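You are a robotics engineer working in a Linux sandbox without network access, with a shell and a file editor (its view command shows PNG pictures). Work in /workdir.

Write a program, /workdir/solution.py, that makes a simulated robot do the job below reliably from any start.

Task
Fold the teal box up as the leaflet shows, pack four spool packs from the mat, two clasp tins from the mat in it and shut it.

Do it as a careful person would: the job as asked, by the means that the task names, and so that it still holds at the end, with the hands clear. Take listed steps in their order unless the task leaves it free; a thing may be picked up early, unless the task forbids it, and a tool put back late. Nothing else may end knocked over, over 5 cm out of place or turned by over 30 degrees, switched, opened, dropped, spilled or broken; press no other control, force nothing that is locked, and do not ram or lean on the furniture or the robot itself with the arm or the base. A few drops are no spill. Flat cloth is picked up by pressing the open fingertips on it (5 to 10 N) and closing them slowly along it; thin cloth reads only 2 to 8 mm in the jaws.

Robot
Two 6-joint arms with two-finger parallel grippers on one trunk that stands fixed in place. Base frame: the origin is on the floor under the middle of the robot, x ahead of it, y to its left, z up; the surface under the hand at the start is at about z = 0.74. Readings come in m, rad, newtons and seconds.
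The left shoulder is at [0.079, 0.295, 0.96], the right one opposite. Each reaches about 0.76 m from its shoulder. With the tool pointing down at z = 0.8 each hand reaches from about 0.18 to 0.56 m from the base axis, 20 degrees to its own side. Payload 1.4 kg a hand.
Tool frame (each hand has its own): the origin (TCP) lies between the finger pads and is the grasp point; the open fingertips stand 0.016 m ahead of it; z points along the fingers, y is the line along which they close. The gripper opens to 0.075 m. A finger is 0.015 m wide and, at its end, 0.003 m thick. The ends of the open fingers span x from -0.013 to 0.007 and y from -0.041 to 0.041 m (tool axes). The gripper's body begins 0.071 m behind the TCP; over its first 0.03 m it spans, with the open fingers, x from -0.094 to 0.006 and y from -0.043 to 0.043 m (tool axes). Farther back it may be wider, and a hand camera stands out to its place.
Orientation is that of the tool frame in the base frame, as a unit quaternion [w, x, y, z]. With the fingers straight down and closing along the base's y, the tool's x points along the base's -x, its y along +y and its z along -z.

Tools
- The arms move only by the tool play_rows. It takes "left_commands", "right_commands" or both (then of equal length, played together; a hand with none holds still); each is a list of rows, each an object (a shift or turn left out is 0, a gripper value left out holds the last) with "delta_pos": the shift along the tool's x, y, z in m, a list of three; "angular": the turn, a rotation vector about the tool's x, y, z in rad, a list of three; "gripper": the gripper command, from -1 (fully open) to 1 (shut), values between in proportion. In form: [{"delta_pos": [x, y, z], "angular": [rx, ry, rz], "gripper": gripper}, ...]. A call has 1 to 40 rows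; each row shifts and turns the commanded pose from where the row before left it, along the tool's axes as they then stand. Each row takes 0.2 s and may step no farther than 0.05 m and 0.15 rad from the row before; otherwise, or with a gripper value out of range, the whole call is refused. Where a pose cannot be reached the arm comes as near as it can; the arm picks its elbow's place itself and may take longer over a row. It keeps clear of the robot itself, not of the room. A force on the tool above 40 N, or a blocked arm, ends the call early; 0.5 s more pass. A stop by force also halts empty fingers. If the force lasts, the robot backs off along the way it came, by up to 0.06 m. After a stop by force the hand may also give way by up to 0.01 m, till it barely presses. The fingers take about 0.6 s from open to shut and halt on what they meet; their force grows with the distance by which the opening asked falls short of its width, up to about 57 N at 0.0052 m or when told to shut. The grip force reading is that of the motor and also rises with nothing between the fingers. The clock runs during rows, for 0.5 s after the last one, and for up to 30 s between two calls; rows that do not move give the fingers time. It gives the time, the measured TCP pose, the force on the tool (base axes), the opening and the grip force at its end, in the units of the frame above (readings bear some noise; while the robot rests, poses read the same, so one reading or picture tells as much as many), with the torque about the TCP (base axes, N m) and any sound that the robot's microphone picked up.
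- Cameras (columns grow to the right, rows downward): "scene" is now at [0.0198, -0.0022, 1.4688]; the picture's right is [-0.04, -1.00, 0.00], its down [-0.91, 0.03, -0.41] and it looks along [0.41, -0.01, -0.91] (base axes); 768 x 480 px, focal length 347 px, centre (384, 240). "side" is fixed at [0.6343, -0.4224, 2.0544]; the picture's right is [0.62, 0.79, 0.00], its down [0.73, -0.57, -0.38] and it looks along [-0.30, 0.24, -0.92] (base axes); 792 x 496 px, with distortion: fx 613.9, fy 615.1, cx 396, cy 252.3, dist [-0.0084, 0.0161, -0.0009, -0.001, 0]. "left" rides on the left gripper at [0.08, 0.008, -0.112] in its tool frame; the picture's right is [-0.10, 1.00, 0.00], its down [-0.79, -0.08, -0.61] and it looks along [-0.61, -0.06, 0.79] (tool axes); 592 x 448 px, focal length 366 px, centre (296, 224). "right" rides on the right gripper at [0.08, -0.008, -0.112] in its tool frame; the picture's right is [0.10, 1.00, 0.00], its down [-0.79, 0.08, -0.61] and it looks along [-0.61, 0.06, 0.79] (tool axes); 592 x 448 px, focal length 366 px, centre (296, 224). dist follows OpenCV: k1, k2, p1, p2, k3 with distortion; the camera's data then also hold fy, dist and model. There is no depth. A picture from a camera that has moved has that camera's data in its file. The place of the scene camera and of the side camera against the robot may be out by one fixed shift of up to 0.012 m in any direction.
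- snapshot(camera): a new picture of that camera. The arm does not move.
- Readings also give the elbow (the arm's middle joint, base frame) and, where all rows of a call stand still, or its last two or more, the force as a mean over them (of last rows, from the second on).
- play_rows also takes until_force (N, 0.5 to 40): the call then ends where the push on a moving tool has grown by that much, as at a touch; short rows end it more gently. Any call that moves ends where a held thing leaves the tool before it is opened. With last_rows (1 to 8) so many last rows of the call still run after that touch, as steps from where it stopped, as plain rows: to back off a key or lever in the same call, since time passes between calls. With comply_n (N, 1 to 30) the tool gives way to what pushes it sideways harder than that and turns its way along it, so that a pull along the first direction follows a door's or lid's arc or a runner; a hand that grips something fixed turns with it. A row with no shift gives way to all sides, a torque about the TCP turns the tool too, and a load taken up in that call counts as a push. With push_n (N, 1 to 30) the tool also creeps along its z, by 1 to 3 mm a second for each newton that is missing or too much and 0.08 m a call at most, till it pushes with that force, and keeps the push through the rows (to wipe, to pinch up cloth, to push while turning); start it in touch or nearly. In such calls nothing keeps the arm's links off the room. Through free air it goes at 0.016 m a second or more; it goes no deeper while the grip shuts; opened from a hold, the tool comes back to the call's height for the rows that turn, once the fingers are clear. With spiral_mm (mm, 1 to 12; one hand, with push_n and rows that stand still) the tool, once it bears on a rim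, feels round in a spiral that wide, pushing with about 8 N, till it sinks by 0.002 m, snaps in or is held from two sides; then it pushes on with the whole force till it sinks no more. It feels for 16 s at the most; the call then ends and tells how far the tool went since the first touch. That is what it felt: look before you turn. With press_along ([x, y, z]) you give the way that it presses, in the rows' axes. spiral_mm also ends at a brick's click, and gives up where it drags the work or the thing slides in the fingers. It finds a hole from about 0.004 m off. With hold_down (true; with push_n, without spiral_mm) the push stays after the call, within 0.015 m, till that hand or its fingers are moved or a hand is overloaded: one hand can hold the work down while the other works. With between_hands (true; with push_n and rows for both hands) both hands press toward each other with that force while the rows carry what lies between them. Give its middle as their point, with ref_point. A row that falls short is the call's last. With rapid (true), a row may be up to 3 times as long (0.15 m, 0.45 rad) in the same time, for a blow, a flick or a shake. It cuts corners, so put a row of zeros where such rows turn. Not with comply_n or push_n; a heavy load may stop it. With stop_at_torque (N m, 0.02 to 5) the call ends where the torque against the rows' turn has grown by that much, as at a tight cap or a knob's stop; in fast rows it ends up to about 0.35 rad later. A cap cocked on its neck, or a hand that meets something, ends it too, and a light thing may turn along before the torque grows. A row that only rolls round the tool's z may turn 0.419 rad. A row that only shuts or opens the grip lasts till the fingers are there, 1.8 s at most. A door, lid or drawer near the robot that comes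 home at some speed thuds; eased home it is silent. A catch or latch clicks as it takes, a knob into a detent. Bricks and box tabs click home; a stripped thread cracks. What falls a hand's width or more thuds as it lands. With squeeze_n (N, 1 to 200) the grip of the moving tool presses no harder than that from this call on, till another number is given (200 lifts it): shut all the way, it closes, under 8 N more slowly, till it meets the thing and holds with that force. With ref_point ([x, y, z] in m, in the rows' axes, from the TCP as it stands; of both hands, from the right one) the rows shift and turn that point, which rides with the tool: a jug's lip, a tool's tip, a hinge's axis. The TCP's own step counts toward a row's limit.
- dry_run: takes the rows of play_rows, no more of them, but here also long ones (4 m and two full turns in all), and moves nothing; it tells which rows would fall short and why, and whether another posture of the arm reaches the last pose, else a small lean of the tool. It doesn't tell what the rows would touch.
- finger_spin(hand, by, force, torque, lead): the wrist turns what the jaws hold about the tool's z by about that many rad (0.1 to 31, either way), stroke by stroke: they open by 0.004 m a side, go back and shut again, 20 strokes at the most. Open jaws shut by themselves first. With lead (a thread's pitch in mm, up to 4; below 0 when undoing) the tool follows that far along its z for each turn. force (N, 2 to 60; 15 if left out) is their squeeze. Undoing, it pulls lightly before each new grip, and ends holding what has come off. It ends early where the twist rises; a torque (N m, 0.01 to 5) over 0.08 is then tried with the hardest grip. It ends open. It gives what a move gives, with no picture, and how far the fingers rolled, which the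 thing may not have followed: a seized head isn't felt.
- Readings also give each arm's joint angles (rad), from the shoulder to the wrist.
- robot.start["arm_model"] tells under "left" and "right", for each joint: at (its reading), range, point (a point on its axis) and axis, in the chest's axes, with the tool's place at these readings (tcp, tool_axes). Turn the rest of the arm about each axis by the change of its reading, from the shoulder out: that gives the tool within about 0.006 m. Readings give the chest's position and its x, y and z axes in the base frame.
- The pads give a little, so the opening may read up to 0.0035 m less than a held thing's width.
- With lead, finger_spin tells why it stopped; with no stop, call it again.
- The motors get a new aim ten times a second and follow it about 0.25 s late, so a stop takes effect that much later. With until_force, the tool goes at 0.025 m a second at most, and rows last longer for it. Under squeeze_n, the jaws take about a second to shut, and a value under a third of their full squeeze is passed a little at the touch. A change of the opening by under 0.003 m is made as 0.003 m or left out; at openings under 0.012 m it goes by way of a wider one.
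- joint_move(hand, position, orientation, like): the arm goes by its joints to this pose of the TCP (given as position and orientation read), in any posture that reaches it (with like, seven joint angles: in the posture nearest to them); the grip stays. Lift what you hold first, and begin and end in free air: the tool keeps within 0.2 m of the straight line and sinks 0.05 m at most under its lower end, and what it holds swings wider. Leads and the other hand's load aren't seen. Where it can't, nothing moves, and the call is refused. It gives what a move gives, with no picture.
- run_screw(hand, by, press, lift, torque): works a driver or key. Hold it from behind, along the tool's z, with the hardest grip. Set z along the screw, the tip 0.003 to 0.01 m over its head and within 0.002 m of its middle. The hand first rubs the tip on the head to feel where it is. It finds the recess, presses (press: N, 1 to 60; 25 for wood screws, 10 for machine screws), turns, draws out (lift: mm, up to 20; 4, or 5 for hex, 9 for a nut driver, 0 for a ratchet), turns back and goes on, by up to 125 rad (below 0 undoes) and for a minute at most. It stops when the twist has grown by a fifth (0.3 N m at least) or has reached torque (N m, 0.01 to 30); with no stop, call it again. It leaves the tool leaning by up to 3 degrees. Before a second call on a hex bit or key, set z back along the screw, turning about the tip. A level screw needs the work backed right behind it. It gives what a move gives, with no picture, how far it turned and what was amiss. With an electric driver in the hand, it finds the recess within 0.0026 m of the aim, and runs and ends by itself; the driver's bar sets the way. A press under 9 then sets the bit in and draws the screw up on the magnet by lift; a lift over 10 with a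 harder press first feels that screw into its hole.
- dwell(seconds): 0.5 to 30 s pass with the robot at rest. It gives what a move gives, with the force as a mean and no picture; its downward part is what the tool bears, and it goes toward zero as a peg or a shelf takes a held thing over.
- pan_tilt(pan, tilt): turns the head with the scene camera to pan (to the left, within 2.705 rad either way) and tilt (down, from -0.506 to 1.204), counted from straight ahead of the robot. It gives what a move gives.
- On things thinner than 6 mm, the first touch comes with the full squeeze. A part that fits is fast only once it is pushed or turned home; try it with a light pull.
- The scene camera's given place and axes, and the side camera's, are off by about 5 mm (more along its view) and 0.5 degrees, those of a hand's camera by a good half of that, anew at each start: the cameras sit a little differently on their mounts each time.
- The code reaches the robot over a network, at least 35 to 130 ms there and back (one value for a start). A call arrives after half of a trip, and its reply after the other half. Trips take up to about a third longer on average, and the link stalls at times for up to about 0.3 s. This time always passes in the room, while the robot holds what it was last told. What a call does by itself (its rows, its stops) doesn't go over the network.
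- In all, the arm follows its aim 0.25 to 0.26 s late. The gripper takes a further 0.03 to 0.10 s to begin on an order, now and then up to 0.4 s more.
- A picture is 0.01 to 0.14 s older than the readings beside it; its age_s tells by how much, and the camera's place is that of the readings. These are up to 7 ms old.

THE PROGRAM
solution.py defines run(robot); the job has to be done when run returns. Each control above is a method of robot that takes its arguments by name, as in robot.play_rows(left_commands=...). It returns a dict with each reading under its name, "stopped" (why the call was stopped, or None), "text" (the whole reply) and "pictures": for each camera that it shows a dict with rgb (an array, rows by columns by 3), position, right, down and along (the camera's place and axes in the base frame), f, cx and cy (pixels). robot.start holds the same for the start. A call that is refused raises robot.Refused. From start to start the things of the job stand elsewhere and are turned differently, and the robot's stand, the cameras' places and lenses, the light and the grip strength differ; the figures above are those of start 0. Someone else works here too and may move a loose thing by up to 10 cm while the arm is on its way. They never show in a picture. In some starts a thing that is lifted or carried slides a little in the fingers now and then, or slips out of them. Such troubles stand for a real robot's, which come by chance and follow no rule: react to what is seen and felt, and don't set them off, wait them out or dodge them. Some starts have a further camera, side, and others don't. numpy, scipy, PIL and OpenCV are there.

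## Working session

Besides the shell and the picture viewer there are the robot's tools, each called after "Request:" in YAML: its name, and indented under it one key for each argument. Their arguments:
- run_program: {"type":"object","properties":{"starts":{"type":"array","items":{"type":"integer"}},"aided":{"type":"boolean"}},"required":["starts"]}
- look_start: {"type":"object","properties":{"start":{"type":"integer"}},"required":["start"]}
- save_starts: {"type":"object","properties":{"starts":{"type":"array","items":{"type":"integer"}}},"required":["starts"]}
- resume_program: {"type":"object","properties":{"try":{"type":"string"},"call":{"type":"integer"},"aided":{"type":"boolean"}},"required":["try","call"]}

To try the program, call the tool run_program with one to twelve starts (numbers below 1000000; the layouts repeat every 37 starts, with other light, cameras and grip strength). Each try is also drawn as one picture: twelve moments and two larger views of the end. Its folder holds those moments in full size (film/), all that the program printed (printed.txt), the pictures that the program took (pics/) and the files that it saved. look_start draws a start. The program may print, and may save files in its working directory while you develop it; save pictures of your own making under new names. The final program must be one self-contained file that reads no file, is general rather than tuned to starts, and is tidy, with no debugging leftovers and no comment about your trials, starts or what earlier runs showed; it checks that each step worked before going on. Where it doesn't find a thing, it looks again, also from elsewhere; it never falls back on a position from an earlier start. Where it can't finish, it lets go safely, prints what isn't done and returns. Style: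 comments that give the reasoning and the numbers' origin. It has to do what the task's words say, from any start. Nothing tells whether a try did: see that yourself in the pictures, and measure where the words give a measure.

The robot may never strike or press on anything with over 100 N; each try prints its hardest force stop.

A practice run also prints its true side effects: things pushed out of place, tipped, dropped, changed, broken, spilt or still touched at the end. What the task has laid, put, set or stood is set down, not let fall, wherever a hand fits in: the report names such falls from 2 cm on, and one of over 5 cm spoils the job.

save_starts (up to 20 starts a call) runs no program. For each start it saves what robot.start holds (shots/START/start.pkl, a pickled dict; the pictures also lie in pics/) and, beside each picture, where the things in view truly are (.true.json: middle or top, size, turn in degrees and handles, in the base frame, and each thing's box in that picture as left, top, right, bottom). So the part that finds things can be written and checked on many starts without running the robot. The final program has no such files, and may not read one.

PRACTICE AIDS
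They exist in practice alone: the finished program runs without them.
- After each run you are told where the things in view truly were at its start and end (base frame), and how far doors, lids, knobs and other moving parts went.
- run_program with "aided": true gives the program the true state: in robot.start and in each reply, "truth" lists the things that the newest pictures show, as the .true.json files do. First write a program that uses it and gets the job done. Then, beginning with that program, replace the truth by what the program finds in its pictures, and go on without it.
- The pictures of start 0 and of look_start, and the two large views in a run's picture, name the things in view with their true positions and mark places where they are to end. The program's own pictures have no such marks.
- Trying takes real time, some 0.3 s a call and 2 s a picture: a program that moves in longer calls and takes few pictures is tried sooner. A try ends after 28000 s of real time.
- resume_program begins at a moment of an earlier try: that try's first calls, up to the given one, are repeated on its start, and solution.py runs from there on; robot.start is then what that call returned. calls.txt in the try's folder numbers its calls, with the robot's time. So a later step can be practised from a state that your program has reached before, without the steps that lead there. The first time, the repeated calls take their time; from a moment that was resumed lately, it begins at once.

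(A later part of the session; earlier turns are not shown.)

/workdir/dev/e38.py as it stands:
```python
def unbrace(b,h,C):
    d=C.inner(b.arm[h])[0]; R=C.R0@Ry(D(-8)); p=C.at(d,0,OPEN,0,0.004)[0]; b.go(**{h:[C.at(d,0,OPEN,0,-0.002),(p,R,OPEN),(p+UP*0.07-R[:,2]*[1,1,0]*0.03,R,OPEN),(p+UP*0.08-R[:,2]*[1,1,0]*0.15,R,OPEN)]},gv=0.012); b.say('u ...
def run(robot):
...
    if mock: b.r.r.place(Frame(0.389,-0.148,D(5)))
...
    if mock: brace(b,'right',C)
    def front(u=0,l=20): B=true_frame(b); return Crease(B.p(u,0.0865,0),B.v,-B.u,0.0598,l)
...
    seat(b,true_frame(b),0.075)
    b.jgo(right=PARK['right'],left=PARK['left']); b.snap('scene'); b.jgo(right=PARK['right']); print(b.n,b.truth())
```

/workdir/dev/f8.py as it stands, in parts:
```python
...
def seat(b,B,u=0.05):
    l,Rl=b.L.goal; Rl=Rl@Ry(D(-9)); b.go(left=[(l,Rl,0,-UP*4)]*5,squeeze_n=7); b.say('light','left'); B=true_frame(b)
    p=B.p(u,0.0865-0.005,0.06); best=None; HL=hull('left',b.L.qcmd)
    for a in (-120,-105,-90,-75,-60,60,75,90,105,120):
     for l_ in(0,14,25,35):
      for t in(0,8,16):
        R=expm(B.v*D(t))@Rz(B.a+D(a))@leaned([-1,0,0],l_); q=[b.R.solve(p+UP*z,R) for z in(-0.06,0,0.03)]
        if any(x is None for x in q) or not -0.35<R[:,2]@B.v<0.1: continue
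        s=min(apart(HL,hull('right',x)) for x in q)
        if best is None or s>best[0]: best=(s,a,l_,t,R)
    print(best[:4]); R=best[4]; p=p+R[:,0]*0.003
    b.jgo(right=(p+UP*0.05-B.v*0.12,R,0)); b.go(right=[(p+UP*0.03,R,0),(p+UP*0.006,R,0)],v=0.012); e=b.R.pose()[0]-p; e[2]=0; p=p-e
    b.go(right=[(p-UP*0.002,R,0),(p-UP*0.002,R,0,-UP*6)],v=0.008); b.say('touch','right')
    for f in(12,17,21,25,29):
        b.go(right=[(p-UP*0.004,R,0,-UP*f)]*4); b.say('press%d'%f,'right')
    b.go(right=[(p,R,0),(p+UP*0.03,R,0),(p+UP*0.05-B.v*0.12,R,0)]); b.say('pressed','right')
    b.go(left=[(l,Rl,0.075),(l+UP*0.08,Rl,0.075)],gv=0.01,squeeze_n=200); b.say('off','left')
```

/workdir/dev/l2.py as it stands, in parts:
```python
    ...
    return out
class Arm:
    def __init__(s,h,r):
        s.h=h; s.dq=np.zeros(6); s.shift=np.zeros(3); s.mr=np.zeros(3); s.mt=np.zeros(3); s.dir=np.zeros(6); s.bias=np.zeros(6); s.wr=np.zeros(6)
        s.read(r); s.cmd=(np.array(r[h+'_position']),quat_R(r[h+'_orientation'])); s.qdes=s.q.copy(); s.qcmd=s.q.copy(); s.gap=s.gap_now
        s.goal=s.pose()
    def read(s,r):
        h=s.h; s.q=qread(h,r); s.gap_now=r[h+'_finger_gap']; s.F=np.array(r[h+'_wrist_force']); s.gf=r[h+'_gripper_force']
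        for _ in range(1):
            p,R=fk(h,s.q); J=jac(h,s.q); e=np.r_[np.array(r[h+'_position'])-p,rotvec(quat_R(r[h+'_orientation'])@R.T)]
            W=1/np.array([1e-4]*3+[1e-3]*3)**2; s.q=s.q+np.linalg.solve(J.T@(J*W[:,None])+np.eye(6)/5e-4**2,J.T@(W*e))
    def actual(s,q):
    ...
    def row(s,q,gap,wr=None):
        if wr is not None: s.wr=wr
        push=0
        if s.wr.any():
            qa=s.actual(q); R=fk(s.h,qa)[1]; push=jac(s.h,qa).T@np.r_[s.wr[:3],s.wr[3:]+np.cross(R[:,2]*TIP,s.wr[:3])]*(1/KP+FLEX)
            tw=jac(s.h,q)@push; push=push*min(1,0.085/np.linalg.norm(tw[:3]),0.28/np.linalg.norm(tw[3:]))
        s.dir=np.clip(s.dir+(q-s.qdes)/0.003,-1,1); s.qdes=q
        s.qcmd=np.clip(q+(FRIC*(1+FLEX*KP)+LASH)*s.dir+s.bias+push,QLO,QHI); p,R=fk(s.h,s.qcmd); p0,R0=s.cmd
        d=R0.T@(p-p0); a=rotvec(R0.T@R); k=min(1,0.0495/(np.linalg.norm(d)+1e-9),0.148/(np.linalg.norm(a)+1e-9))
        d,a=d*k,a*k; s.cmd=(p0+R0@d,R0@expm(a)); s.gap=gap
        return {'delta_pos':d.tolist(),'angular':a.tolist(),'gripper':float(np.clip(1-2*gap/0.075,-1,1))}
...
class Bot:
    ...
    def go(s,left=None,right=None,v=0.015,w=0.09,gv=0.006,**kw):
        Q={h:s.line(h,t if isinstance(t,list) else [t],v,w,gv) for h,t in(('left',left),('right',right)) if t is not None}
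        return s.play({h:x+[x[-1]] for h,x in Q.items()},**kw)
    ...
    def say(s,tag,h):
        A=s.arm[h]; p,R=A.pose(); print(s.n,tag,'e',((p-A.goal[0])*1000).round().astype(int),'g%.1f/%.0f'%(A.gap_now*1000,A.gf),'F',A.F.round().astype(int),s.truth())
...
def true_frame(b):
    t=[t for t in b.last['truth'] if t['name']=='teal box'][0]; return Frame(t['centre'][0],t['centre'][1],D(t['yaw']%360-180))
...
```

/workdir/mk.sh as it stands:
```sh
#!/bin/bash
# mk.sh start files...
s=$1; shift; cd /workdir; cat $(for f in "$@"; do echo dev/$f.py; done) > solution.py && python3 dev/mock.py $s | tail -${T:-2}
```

Request:
resume_program:
  try: "075_start9"
  call: 284
  aided: true

```text
start 9: the program ran to its end; ended at 806 s after 14 calls; force stops 0; side effects: none; picture: runs/076_start9/film.png
truly, at the start (base frame, m): teal box middle [0.397, -0.143, 0.741], turned -173.0 degrees; spool pack middle [0.456, 0.171, 0.759], turned -85.0 degrees; teal box inside top [0.397, -0.145, 0.743], turned -173.0 degrees; spool pack middle [0.368, 0.173, 0.759], turned -96.0 degrees; spool pack middle [0.371, 0.267, 0.759], turned -87.0 degrees; spool pack middle [0.459, 0.265, 0.759], turned -93.0 degrees; clasp tin middle [0.544, 0.169, 0.756], turned -91.0 degrees; clasp tin middle [0.547, 0.263, 0.756], turned -91.0 degrees; teal box right front ear middle [0.262, -0.046, 0.741], turned to -0.0 degrees (shut 90.0, open 0.0); teal box wall top middle [0.38, -0.001, 0.741], turned to -0.0 degrees (shut 90.0, open 0.0); teal box front wall middle [0.384, -0.03, 0.741], turned to -0.0 degrees (shut 90.0, open 0.0); teal box inner wall middle [0.377, 0.028, 0.741], turned to -0.0 degrees (shut 90.0, open 0.0); teal box right side middle [0.275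, -0.157, 0.741], turned to 0.0 degrees (shut 90.0, open 0.0); mat middle [0.457, 0.218, 0.742], turned -91.0 degrees; teal box right back ear middle [0.288, -0.269, 0.741], turned to 0.0 degrees (shut 90.0, open 0.0); teal box left front ear middle [0.506, -0.017, 0.741], turned to -0.0 degrees (shut 90.0, open 0.0)
truly, at the end (base frame, m): teal box middle [0.384, -0.15, 0.741], turned -176.0 degrees; spool pack middle [0.456, 0.171, 0.759], turned -85.0 degrees; teal box inside top [0.384, -0.152, 0.743], turned -176.0 degrees; spool pack middle [0.368, 0.173, 0.759], turned -96.0 degrees; spool pack middle [0.371, 0.267, 0.759], turned -87.0 degrees; spool pack middle [0.459, 0.265, 0.759], turned -93.0 degrees; clasp tin middle [0.544, 0.169, 0.756], turned -91.0 degrees; clasp tin middle [0.547, 0.263, 0.756], turned -91.0 degrees; teal box right lid wing middle [0.308, -0.381, 0.762], turned to 92.0 degrees (shut 90.0, open 0.0); teal box lid flap middle [0.405, -0.475, 0.742], turned to 0.3 degrees (shut 90.0, open 0.0); teal box lid middle [0.398, -0.371, 0.741], turned to -0.0 degrees (shut 90.0, open 0.0); teal box right back ear middle [0.318, -0.239, 0.772], turned to 88.7 degrees (shut 90.0, open 0.0); teal box left lid wing middle [0.491, -0.369, 0.762], turned to 87.3 degrees (shut 90.0, open 0.0); teal box back wall middle [0.391, -0.264, 0.741], turned to -0.0 degrees (shut 90.0, open 0.0); mat middle [0.457, 0.218, 0.742], turned -91.0 degrees; teal box left back ear middle [0.457, -0.23, 0.769], turned to 88.4 degrees (shut 90.0, open 0.0)
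truly, parts that move: teal box right front ear turns from 90 (shut) to 0 (open) degrees: -0 at the start, -0 to 90.7 on the way, 87 at the end; teal box wall top turns from 90 (shut) to 0 (open) degrees: -0 at the start, -0 to 59.7 on the way, 33.7 at the end; teal box front wall turns from 90 (shut) to 0 (open) degrees: -0 at the start, -0 to 90.5 on the way, 52.1 at the end; teal box inner wall turns from 90 (shut) to 0 (open) degrees: -0 at the start, -0 to 135.3 on the way, 75.1 at the end; teal box right side turns from 90 (shut) to 0 (open) degrees: 0 at the start, 0 to 89.6 on the way, 81.3 at the end; teal box right back ear turns from 90 (shut) to 0 (open) degrees: 0 at the start, 0 to 88.9 on the way, 88.7 at the end; teal box left front ear turns from 90 (shut) to 0 (open) degrees: -0 at the start, -0 to 90.7 on the way, 88 at the end; teal box back wall turns from 90 (shut) to 0 (open) degrees: 0.2 at the start, -0.6 to 0.2 on the way, -0 at the end
285 light e [-2  1  5] g8.4/38 F [ 3 -5  5] [388 -149 4] tilt5 fw=90 iw=121 lfe=90 rbe=89 rfe=90 rs=90 wt=59
(np.float64(0.04456985628386069), -90, 0, 0)
288 touch e [-5 -1  1] g0.0/41 F [-11  -5   7] [382 -147 4] fw=90 iw=120 lfe=90 ls=89 rbe=89 rfe=90 rs=90 wt=59
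289 press12 e [-5 -1  3] g0.0/40 F [-5 -2 17] [382 -147 4] fw=90 iw=120 lfe=90 ls=89 rbe=89 rfe=90 rs=90 wt=59
290 press17 e [-6 -1  4] g0.0/41 F [-1 -1 22] [382 -147 4] fw=90 iw=120 lfe=90 ls=89 rbe=89 rfe=90 rs=90 wt=59
291 press21 e [-5 -2  3] g0.0/40 F [-5 -2 24] [382 -147 4] tilt1 fw=90 iw=120 lfe=90 ls=89 rbe=89 rfe=90 rs=90 wt=60
292 press25 e [-5 -2  3] g0.0/41 F [-5 -2 25] [382 -147 4] tilt1 fw=90 iw=120 lfe=90 ls=89 rbe=89 rfe=90 rs=90 wt=60
293 press29 e [-5 -2  3] g0.0/41 F [-5 -2 24] [382 -147 4] tilt1 fw=90 iw=120 lfe=90 ls=89 rbe=89 rfe=90 rs=90 wt=60
294 pressed e [-3 -5 -7] g0.0/41 F [11  3  0] [382 -147 4] fw=90 iw=120 lbe=88 lfe=90 ls=89 rfe=90 rs=90 wt=60
295 off e [-1  0 -5] g75.0/0 F [ 1  0 -4] [384 -150 4] fw=52 iw=75 lbe=88 lfe=88 ls=88 rfe=87 rs=81 wt=34
298 [384 -150 4] lbe=88 llw=87 rbe=89 rlw=92
```

```bash
cd /workdir
python3 - <<'E'
s=open('/workdir/dev/f8.py').read()
s=s.replace("b.go(left=[(l,Rl,0,-UP*4)]*5,squeeze_n=7); b.say('light','left')","b.go(left=[(l,b.L.goal[1],0.018,-UP*2),(l,Rl,0.018,-UP*2)],gv=0.02,squeeze_n=200); b.say('open','left'); b.go(left=[(l,Rl,0,-UP*2)]*8,squeeze_n=6); b.say('light','left')")
s=s.replace("for f in(12,17,21,25,29):","for f in(12,17,21,25,29,33):")
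open('/workdir/dev/f8.py','w').write(s)
s=open('/workdir/dev/l2.py').read()
s=s.replace("0.085/np.linalg.norm(tw[:3])","s.cap/np.linalg.norm(tw[:3])").replace("class Arm:\n","class Arm:\n    cap=0.085\n")
open('/workdir/dev/l2.py','w').write(s)
s=open('/workdir/dev/e38.py').read()
s=s.replace("    seat(b,true_frame(b),0.075)","    b.R.cap=0.105; seat(b,true_frame(b),0.06)")
open('/workdir/dev/e38.py','w').write(s)
E
T=50 ./mk.sh 9 k0 l2 f6 f7 f8 e38 | cut -c1-120 | tail -15 | head -5
```

```text
22 ease I-7,19 O-4,19 /0 H1 N0 gap79 [389 -148 5] 
23 open e [-1 -1  0] g18.0/0 F [0 1 0] [389 -148 5] 
24 light e [-1 -1  0] g0.0/0 F [0 1 0] [389 -148 5] 
(np.float64(0.03679855355148427), -75, 0, 0)
27 touch e [0 0 0] g0.0/0 F [0 0 0] [389 -148 5] 
```

```bash
cd /workdir; ls; cat mk.sh; wc -l dev/*.py; cat dev/e38.py
```

```text
dev
mk.sh
pics
runs
shots
solution.py
start0
view
#!/bin/bash
# mk.sh start files...
s=$1; shift; cd /workdir; cat $(for f in "$@"; do echo dev/$f.py; done) > solution.py && python3 dev/mock.py $s | tail -${T:-2}
    35 dev/base0.py
    20 dev/e1.py
    29 dev/e10.py
    31 dev/e11.py
    32 dev/e12.py
    33 dev/e13.py
    10 dev/e14.py
    19 dev/e15.py
    22 dev/e16.py
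    13 dev/e17.py
    21 dev/e18.py
    19 dev/e19.py
    29 dev/e2.py
    10 dev/e20.py
    20 dev/e21.py
    10 dev/e22.py
    19 dev/e23.py
    15 dev/e24.py
    25 dev/e25.py
     8 dev/e26.py
    19 dev/e27.py
     9 dev/e28.py
     9 dev/e29.py
    34 dev/e3.py
    12 dev/e30.py
     7 dev/e31.py
     7 dev/e32.py
    12 dev/e33.py
     8 dev/e34.py
    16 dev/e35.py
    16 dev/e36.py
    12 dev/e37.py
    11 dev/e38.py
    16 dev/e4.py
    28 dev/e5.py
    21 dev/e6.py
    25 dev/e7.py
    19 dev/e8.py
    23 dev/e9.py
    26 dev/f1.py
    52 dev/f2.py
    68 dev/f3.py
    89 dev/f4.py
   138 dev/f5.py
   107 dev/f6.py
    52 dev/f7.py
    88 dev/f8.py
    20 dev/geo.py
    36 dev/k0.py
    26 dev/kin.py
   119 dev/l1.py
   143 dev/l2.py
    44 dev/m0.py
    29 dev/mock.py
    13 dev/mon.py
    18 dev/rect.py
    17 dev/summ.py
     6 dev/t0.py
    17 dev/t1.py
    15 dev/t10.py
    18 dev/t11.py
    24 dev/t12.py
    19 dev/t13.py
    24 dev/t14.py
    14 dev/t2.py
    33 dev/t3.py
    15 dev/t4.py
    42 dev/t5.py
    14 dev/t6.py
     7 dev/t7.py
    11 dev/t8.py
    15 dev/t9.py
  2083 total
def unbrace(b,h,C):
    d=C.inner(b.arm[h])[0]; R=C.R0@Ry(D(-8)); p=C.at(d,0,OPEN,0,0.004)[0]; b.go(**{h:[C.at(d,0,OPEN,0,-0.002),(p,R,OPEN),(p+UP*0.07-R[:,2]*[1,1,0]*0.03,R,OPEN),(p+UP*0.08-R[:,2]*[1,1,0]*0.15,R,OPEN)]},gv=0.012); b.say('unbraced',h)
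def run(robot):
    b,mock=begin(robot,'075',284); h='right'; A=b.R
    if mock: b.r.r.place(Frame(0.389,-0.148,D(5)))
    B=true_frame(b); C=Crease(B.p(-0.0965,-0.035,0),-B.u,-B.v,0.053,24)
    if mock: brace(b,'right',C)
    def front(u=0,l=20): B=true_frame(b); return Crease(B.p(u,0.0865,0),B.v,-B.u,0.0598,l)
    if mock: tuck(b,'left',front(-0.05,20),ang(b,'front wall') or 22,lambda:unbrace(b,h,C))
    b.R.cap=0.105; seat(b,true_frame(b),0.06)
    b.jgo(right=PARK['right'],left=PARK['left']); b.snap('scene'); b.jgo(right=PARK['right']); print(b.n,b.truth())
```

```bash
cd /workdir; cat dev/k0.py dev/l2.py
```

```text
import numpy as np, cv2, pickle, time
from scipy.spatial.transform import Rotation as Rot
D=np.radians
def quat_R(q): return Rot.from_quat([q[1], q[2], q[3], q[0]]).as_matrix()
def Rx(a): c,s=np.cos(a),np.sin(a); return np.array([[1,0,0],[0,c,-s],[0,s,c]])
def Ry(a): c,s=np.cos(a),np.sin(a); return np.array([[c,0,s],[0,1,0],[-s,0,c]])
def Rz(a): c,s=np.cos(a),np.sin(a); return np.array([[c,-s,0],[s,c,0],[0,0,1]])
def rotvec(R): return Rot.from_matrix(R).as_rotvec()
def expm(v): return Rot.from_rotvec(v).as_matrix()
DOWN = np.array([[-1.,0,0],[0,1,0],[0,0,-1]])
BASE={'left':np.array([0.06,0.3,0.96]),'right':np.array([0.06,-0.3,0.96])}
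TOOL0=np.array([[0,0,1.],[0,1,0],[-1,0,0]])
QLO=np.array([-2.58,-1.535,0.035-np.pi/2,-1.535,-1.535,-2.059]); QHI=np.array([2.58,2.059,3.054-np.pi/2,1.535,1.535,2.059])
def fk(h,q,full=False):
    R1=Rz(q[0]); p2=BASE[h]+R1@[0.02,0,0]; R2=R1@Ry(q[1]); p3=p2+R2@[0,0,0.264]
    R3=R2@Ry(q[2]); p4=p3+R3@[0.245,0,0.06]; R4=R3@Ry(q[3]); p5=p4+R4@[0.074,0,0]
    R5=R4@Rz(q[4]); R6=R5@Rx(q[5]); p=p5+R6@[0.1663,0,-0.044]
    if full: return p,R6@TOOL0,np.array([BASE[h],p2,p3,p4,p5,p5]),np.array([R1[:,2],R1[:,1],R1[:,1],R1[:,1],R4[:,2],R5[:,0]])
    return p,R6@TOOL0
def jac(h,q):
    p,R,P,A=fk(h,q,True); return np.vstack([np.cross(A,p-P).T,A.T])
L2=np.hypot(0.245,0.06); A2=np.arctan2(0.06,0.245)
def ik(h,p,R):
    w=p-R@[0.044,0,0.1663]-BASE[h]; q1=np.arctan2(w[1],w[0]); M=Rz(-q1)@R@TOOL0.T
    z=M[:,0]; q5=np.arcsin(np.clip(z[1],-1,1)); pitch=np.arctan2(-z[2],z[0])
    if pitch<-np.pi/2: pitch+=2*np.pi
    N=Rz(-q5)@Ry(-pitch)@M; q6=np.arctan2(N[2,1],N[1,1])
    r=np.hypot(w[0],w[1])-0.02-0.074*np.cos(pitch); zz=w[2]+0.074*np.sin(pitch); d=np.hypot(r,zz)
    c=(0.264**2+d*d-L2*L2)/(2*0.264*d)
    if abs(c)>1: return None
    q2=np.arctan2(r,zz)-np.arccos(c)
    er,ez=r-0.264*np.sin(q2),zz-0.264*np.cos(q2); f=np.arctan2(-ez,er)+A2
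    return np.array([q1,q2,f-q2,pitch-f,q5,q6])
def qread(h,r):
    a=r[h+'_joint angles']; s=1 if h=='right' else -1
    return np.array([s*a[0],a[1],a[3]-np.pi/2,a[4],-s*(a[5]-np.pi/2),s*a[6]])

FRIC=np.array([0.0085,0.022,0.020,0.021,0.020,0.014])
MR={'left':expm([-0.4966,-0.5472,1.6017]),'right':expm([-0.5334,-0.4836,1.4156])}
MT={'left':np.array([0.08,0.0078,-0.1115]),'right':np.array([0.08,-0.0078,-0.1115])}
SAG=np.array([0,0.0015,0.0005,0.009,0.009,0]); LASH=np.array([0.003,0.0005,0,0.001,0.001,0]); FLEX=np.array([0,0,0.001,0.008,0.010,0.010]); UP=np.array([0,0,1.])
KP=np.array([80,80,80,10,10,10.]); TIP=0.016; ZT=0.74
def gtorque(h,q):
    p,R,P,A=fk(h,q,True)
    com=np.array([(P[1]+P[2])/2,(P[2]+P[3])/2,(P[3]+P[4])/2,P[4],P[4]+R[:,2]*0.07]); m=np.array([1.2,0.9,0.45,0.4,0.7])*9.8
    out=np.zeros(6)
    for j in range(6):
        k=max(0,j-1); d=(m[k:,None]*(com[k:]-P[j])).sum(0); out[j]=A[j,1]*d[0]-A[j,0]*d[1]
    return out
class Arm:
    cap=0.085
    def __init__(s,h,r):
        s.h=h; s.dq=np.zeros(6); s.shift=np.zeros(3); s.mr=np.zeros(3); s.mt=np.zeros(3); s.dir=np.zeros(6); s.bias=np.zeros(6); s.wr=np.zeros(6)
        s.read(r); s.cmd=(np.array(r[h+'_position']),quat_R(r[h+'_orientation'])); s.qdes=s.q.copy(); s.qcmd=s.q.copy(); s.gap=s.gap_now
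        s.goal=s.pose()
    def read(s,r):
        h=s.h; s.q=qread(h,r); s.gap_now=r[h+'_finger_gap']; s.F=np.array(r[h+'_wrist_force']); s.gf=r[h+'_gripper_force']
        for _ in range(1):
            p,R=fk(h,s.q); J=jac(h,s.q); e=np.r_[np.array(r[h+'_position'])-p,rotvec(quat_R(r[h+'_orientation'])@R.T)]
            W=1/np.array([1e-4]*3+[1e-3]*3)**2; s.q=s.q+np.linalg.solve(J.T@(J*W[:,None])+np.eye(6)/5e-4**2,J.T@(W*e))
    def actual(s,q):
        q=q+s.dq+SAG*gtorque(s.h,q); J=jac(s.h,q)
        return q+J.T@np.linalg.solve(J@J.T+np.eye(6)*1e-4,np.r_[s.shift,0,0,0])
    def true_of(s,q,d=0):
        p,R=fk(s.h,s.actual(q)); return p+R[:,2]*TIP,R
    def pose(s):
        e=s.qcmd-s.q; return s.true_of(s.q-LASH*np.tanh(e/0.005)-FLEX*KP*e)
    def solve(s,p,R):
        q=ik(s.h,p-s.shift-R[:,2]*TIP,R)
        if q is None: return None
        q=q-s.dq; q=q-SAG*gtorque(s.h,q)
        for _ in range(2):
            p1,R1=s.true_of(q); w=rotvec(R@R1.T); q=q+np.linalg.solve(jac(s.h,q+s.dq),np.r_[p-p1-np.cross(w,R[:,2]*TIP),w])
        cam=p+R@[0.08,0,-0.128]-s.shift
        if cam[2]<0.865 and cam[0]<0.195: return None
        return q if q[2]>-0.92 and (q>QLO).all() and (q<QHI).all() else None
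    def row(s,q,gap,wr=None):
        if wr is not None: s.wr=wr
        push=0
        if s.wr.any():
            qa=s.actual(q); R=fk(s.h,qa)[1]; push=jac(s.h,qa).T@np.r_[s.wr[:3],s.wr[3:]+np.cross(R[:,2]*TIP,s.wr[:3])]*(1/KP+FLEX)
            tw=jac(s.h,q)@push; push=push*min(1,s.cap/np.linalg.norm(tw[:3]),0.28/np.linalg.norm(tw[3:]))
        s.dir=np.clip(s.dir+(q-s.qdes)/0.003,-1,1); s.qdes=q
        s.qcmd=np.clip(q+(FRIC*(1+FLEX*KP)+LASH)*s.dir+s.bias+push,QLO,QHI); p,R=fk(s.h,s.qcmd); p0,R0=s.cmd
        d=R0.T@(p-p0); a=rotvec(R0.T@R); k=min(1,0.0495/(np.linalg.norm(d)+1e-9),0.148/(np.linalg.norm(a)+1e-9))
        d,a=d*k,a*k; s.cmd=(p0+R0@d,R0@expm(a)); s.gap=gap
        return {'delta_pos':d.tolist(),'angular':a.tolist(),'gripper':float(np.clip(1-2*gap/0.075,-1,1))}
LOG=[]
class Count:
    def __init__(s,r): s.__dict__.update(r=r,n=0)
    def __getattr__(s,k):
        def f(**kw): s.n+=1; return getattr(s.r,k)(**kw)
        return f
class Bot:
    def __init__(s,robot):
        s.r=Count(robot); s.last=robot.start; s.arm={h:Arm(h,robot.start) for h in('left','right')}; s.L=s.arm['left']; s.R=s.arm['right']
    @property
    def n(s): return s.r.n
    def save(s): pickle.dump({h:A.__dict__ for h,A in s.arm.items()},open(f'state{s.n}.pkl','wb'))
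    def load(s,run,n):
        import glob
        for h,d in pickle.load(open(glob.glob(f'/workdir/runs/{run}*/state{n}.pkl')[0],'rb')).items(): s.arm[h].__dict__.update(d)
        s.r.n=n
    def play(s,Q,**kw):
        n=max(len(v) for v in Q.values()); i0=0
        while i0<n:
            a={h+'_commands':[s.arm[h].row(*v[min(i,len(v)-1)]) for i in range(i0,min(n,i0+40))] for h,v in Q.items()}
            s.last=r=s.r.play_rows(**a,**kw)
            for A in s.arm.values(): A.read(r)
            odd=[(k,v) for k,v in r.items() if k not in KNOWN and 'allow a turn' not in k and not k.startswith(('left_','right_'))]
            if r['stopped'] or odd: print('   !',s.n,str(r['stopped'] or [(k[:16],v) for k,v in odd])[:170])
            if r['stopped'] or any('reach' in k for k,v in odd):
                for h,A in s.arm.items():
                    if h in Q or r['stopped']: A.cmd=fk(h,A.q); Q.setdefault(h,[(A.qdes,A.gap)])
                if 'held thing' in str(r['stopped']): i0=min(n-1,i0+int(r["stopped"].split()[3])); n=max(n,i0+3); continue
                for h in Q:
                    A=s.arm[h]; A.qdes=A.q.copy(); A.goal=A.pose(); A.dir[:]=0; A.wr=np.zeros(6)
                raise RuntimeError('stopped')
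            i0+=40
        s.save(); return True
    def line(s,h,pts,v=0.015,w=0.09,gv=0.006):
        A=s.arm[h]; p0,R0=A.goal; g0=A.gap; w0=A.wr; out=[]
        for t in pts:
            p,R=np.array(t[0],float),t[1]; g=t[2] if len(t)>2 else g0; a=rotvec(R0.T@R); w1=np.r_[t[3],0,0,0][:6] if len(t)>3 else np.zeros(6)
            n=max(1,int(np.ceil(max(np.linalg.norm(w1[:3]-w0[:3])/3,np.linalg.norm(p-p0)/v,np.linalg.norm(a)/w,abs(g-g0)/gv)-1e-6)))
            for i in range(1,n+1):
                q=A.solve(p0+(p-p0)*i/n,R0@expm(a*i/n))
                if q is None or (q<QLO).any() or (q>QHI).any(): raise RuntimeError(f'unreachable {h} {p} {q}')
                out.append((q,g0+(g-g0)*i/n,w0+(w1-w0)*i/n))
            p0,R0,g0,w0=p,R,g,w1
        A.goal=(p0,R0); return out
    def go(s,left=None,right=None,v=0.015,w=0.09,gv=0.006,**kw):
        Q={h:s.line(h,t if isinstance(t,list) else [t],v,w,gv) for h,t in(('left',left),('right',right)) if t is not None}
        return s.play({h:x+[x[-1]] for h,x in Q.items()},**kw)
    def jgo(s,left=None,right=None):
        Q={}
        for h,t in(('left',left),('right',right)):
            if t is None: continue
            A=s.arm[h]; q=t if isinstance(t,np.ndarray) else A.solve(np.array(t[0],float),t[1]); g=t[2] if not isinstance(t,np.ndarray) and len(t)>2 else A.gap
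            if q is None or (q<QLO).any() or (q>QHI).any(): raise RuntimeError(f'unreachable {h} {t} {q}')
            tw=jac(h,(q+A.qdes)/2)@(q-A.qdes); n=int(max(np.linalg.norm(tw[:3])/0.025,np.linalg.norm(tw[3:])/0.09))+3
            Q[h]=[(A.qdes+(q-A.qdes)*min(1,i/(n-1)),g,np.zeros(6)) for i in range(1,n+1)]; A.goal=A.true_of(q,0*q); A.bias[:]=0
        return s.play(Q)
    def trim(s,*hs,n=2):
        for _ in range(n):
            Q={}
            for h in hs:
                A=s.arm[h]; e=A.qdes+LASH*A.dir-A.q; use=np.abs(e)>np.array([.001,.0012,.0012,.003,.003,.005])
                if not use.any(): continue
                A.bias+=np.where(use,e,0); A.dir=np.where(use,np.sign(e),A.dir); Q[h]=[(A.qdes,A.gap)]*2
            if Q: s.play(Q)
    def snap(s,c): return s.r.snapshot(camera=c)['pictures'][c]
    def truth(s):
        T={t['name'][9:]:t for t in s.last.get('truth',[]) if t['name'].startswith('teal box')}
        b=T.get('',{}); B=true_frame(s) if b else None
        return (f"[{B.o[0]*1000:.0f} {B.o[1]*1000:.0f} {np.degrees(B.a):.0f}] "+(f"tilt{b.get('tilt')} " if b.get('tilt') else '') if b else '')+' '.join(f"{''.join(w[0] for w in k.split())}={t['now']:.0f}" for k,t in sorted(T.items()) if 'now' in t and abs(t['now'])>1.5)
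    def say(s,tag,h):
        A=s.arm[h]; p,R=A.pose(); print(s.n,tag,'e',((p-A.goal[0])*1000).round().astype(int),'g%.1f/%.0f'%(A.gap_now*1000,A.gf),'F',A.F.round().astype(int),s.truth())
KNOWN={'arm_model','stops so far','stopped','text','clock','chest position','chest axes','head pan, tilt','truth','pictures'}
PARK={'left':np.array([0.6,0.1,0,1.4,0,0]),'right':np.array([-0.7,0.1,0,1.4,0,0])}
def cal9(b):
    b.R.dq=D([0.28,-1.52,0.1,-5.94,0.32,-2.74]); b.R.shift=np.array([-24.05,0,-0.4])/1000; b.R.mr=D([-0.43,0.13,0.16]); b.R.mt=np.array([-0.2,-2.8,-0.3])/1000
    b.L.dq=D([0.61,-0.95,-0.19,0.18,-1.88,-5.81]); b.L.shift=np.array([-1.3,5.2,-1.7])/1000; b.L.mr=D([-0.05,0.01,-0.08]); b.L.mt=np.array([-2.85,1,1.1])/1000
    for A in b.arm.values(): A.goal=A.pose()
def tool(z,x):
    z=np.array(z,float); z/=np.linalg.norm(z); x=np.array(x,float); x-=z*(x@z); x/=np.linalg.norm(x); return np.array([x,np.cross(z,x),z]).T
class Frame:
    def __init__(s,x,y,a): s.o=np.array([x,y,ZT]); s.a=a; s.R=Rz(a); s.u,s.v,s.z=s.R.T
    def p(s,u,v,z): return s.o+s.R@[u,v,z]
def true_frame(b):
    t=[t for t in b.last['truth'] if t['name']=='teal box'][0]; return Frame(t['centre'][0],t['centre'][1],D(t['yaw']%360-180))
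def hull(h,q):
    """balls round the arm, as the robot's own check on the other arm sees it"""
    p,R,J,A=fk(h,q,True); T=lambda *v:p+R@v
    S=[(p,T(-0.03,0,-0.07),0.008),(T(-0.044,-0.04,-0.136),T(-0.044,0.04,-0.136),0.015),(T(-0.072,0,-0.09),T(-0.016,0,-0.09),0.018),(T(-0.044,0,-0.11),J[4],0.025),(J[3],J[4],0.041),(J[2],J[3],0.047),(T(0.08,0,-0.115),T(0,0,-0.13),0.012),(J[3],J[3],0.053),(J[4]-A[4]*0.009,J[4]+A[4]*0.065,0.034)]
    t=np.linspace(0,1,7)[:,None]; return np.vstack([a+(b-a)*t for a,b,r in S]),np.repeat([r for a,b,r in S],7)
def apart(a,b):
    from scipy.spatial.distance import cdist
    return (cdist(a[0],b[0])-a[1][:,None]-b[1]).min()
```

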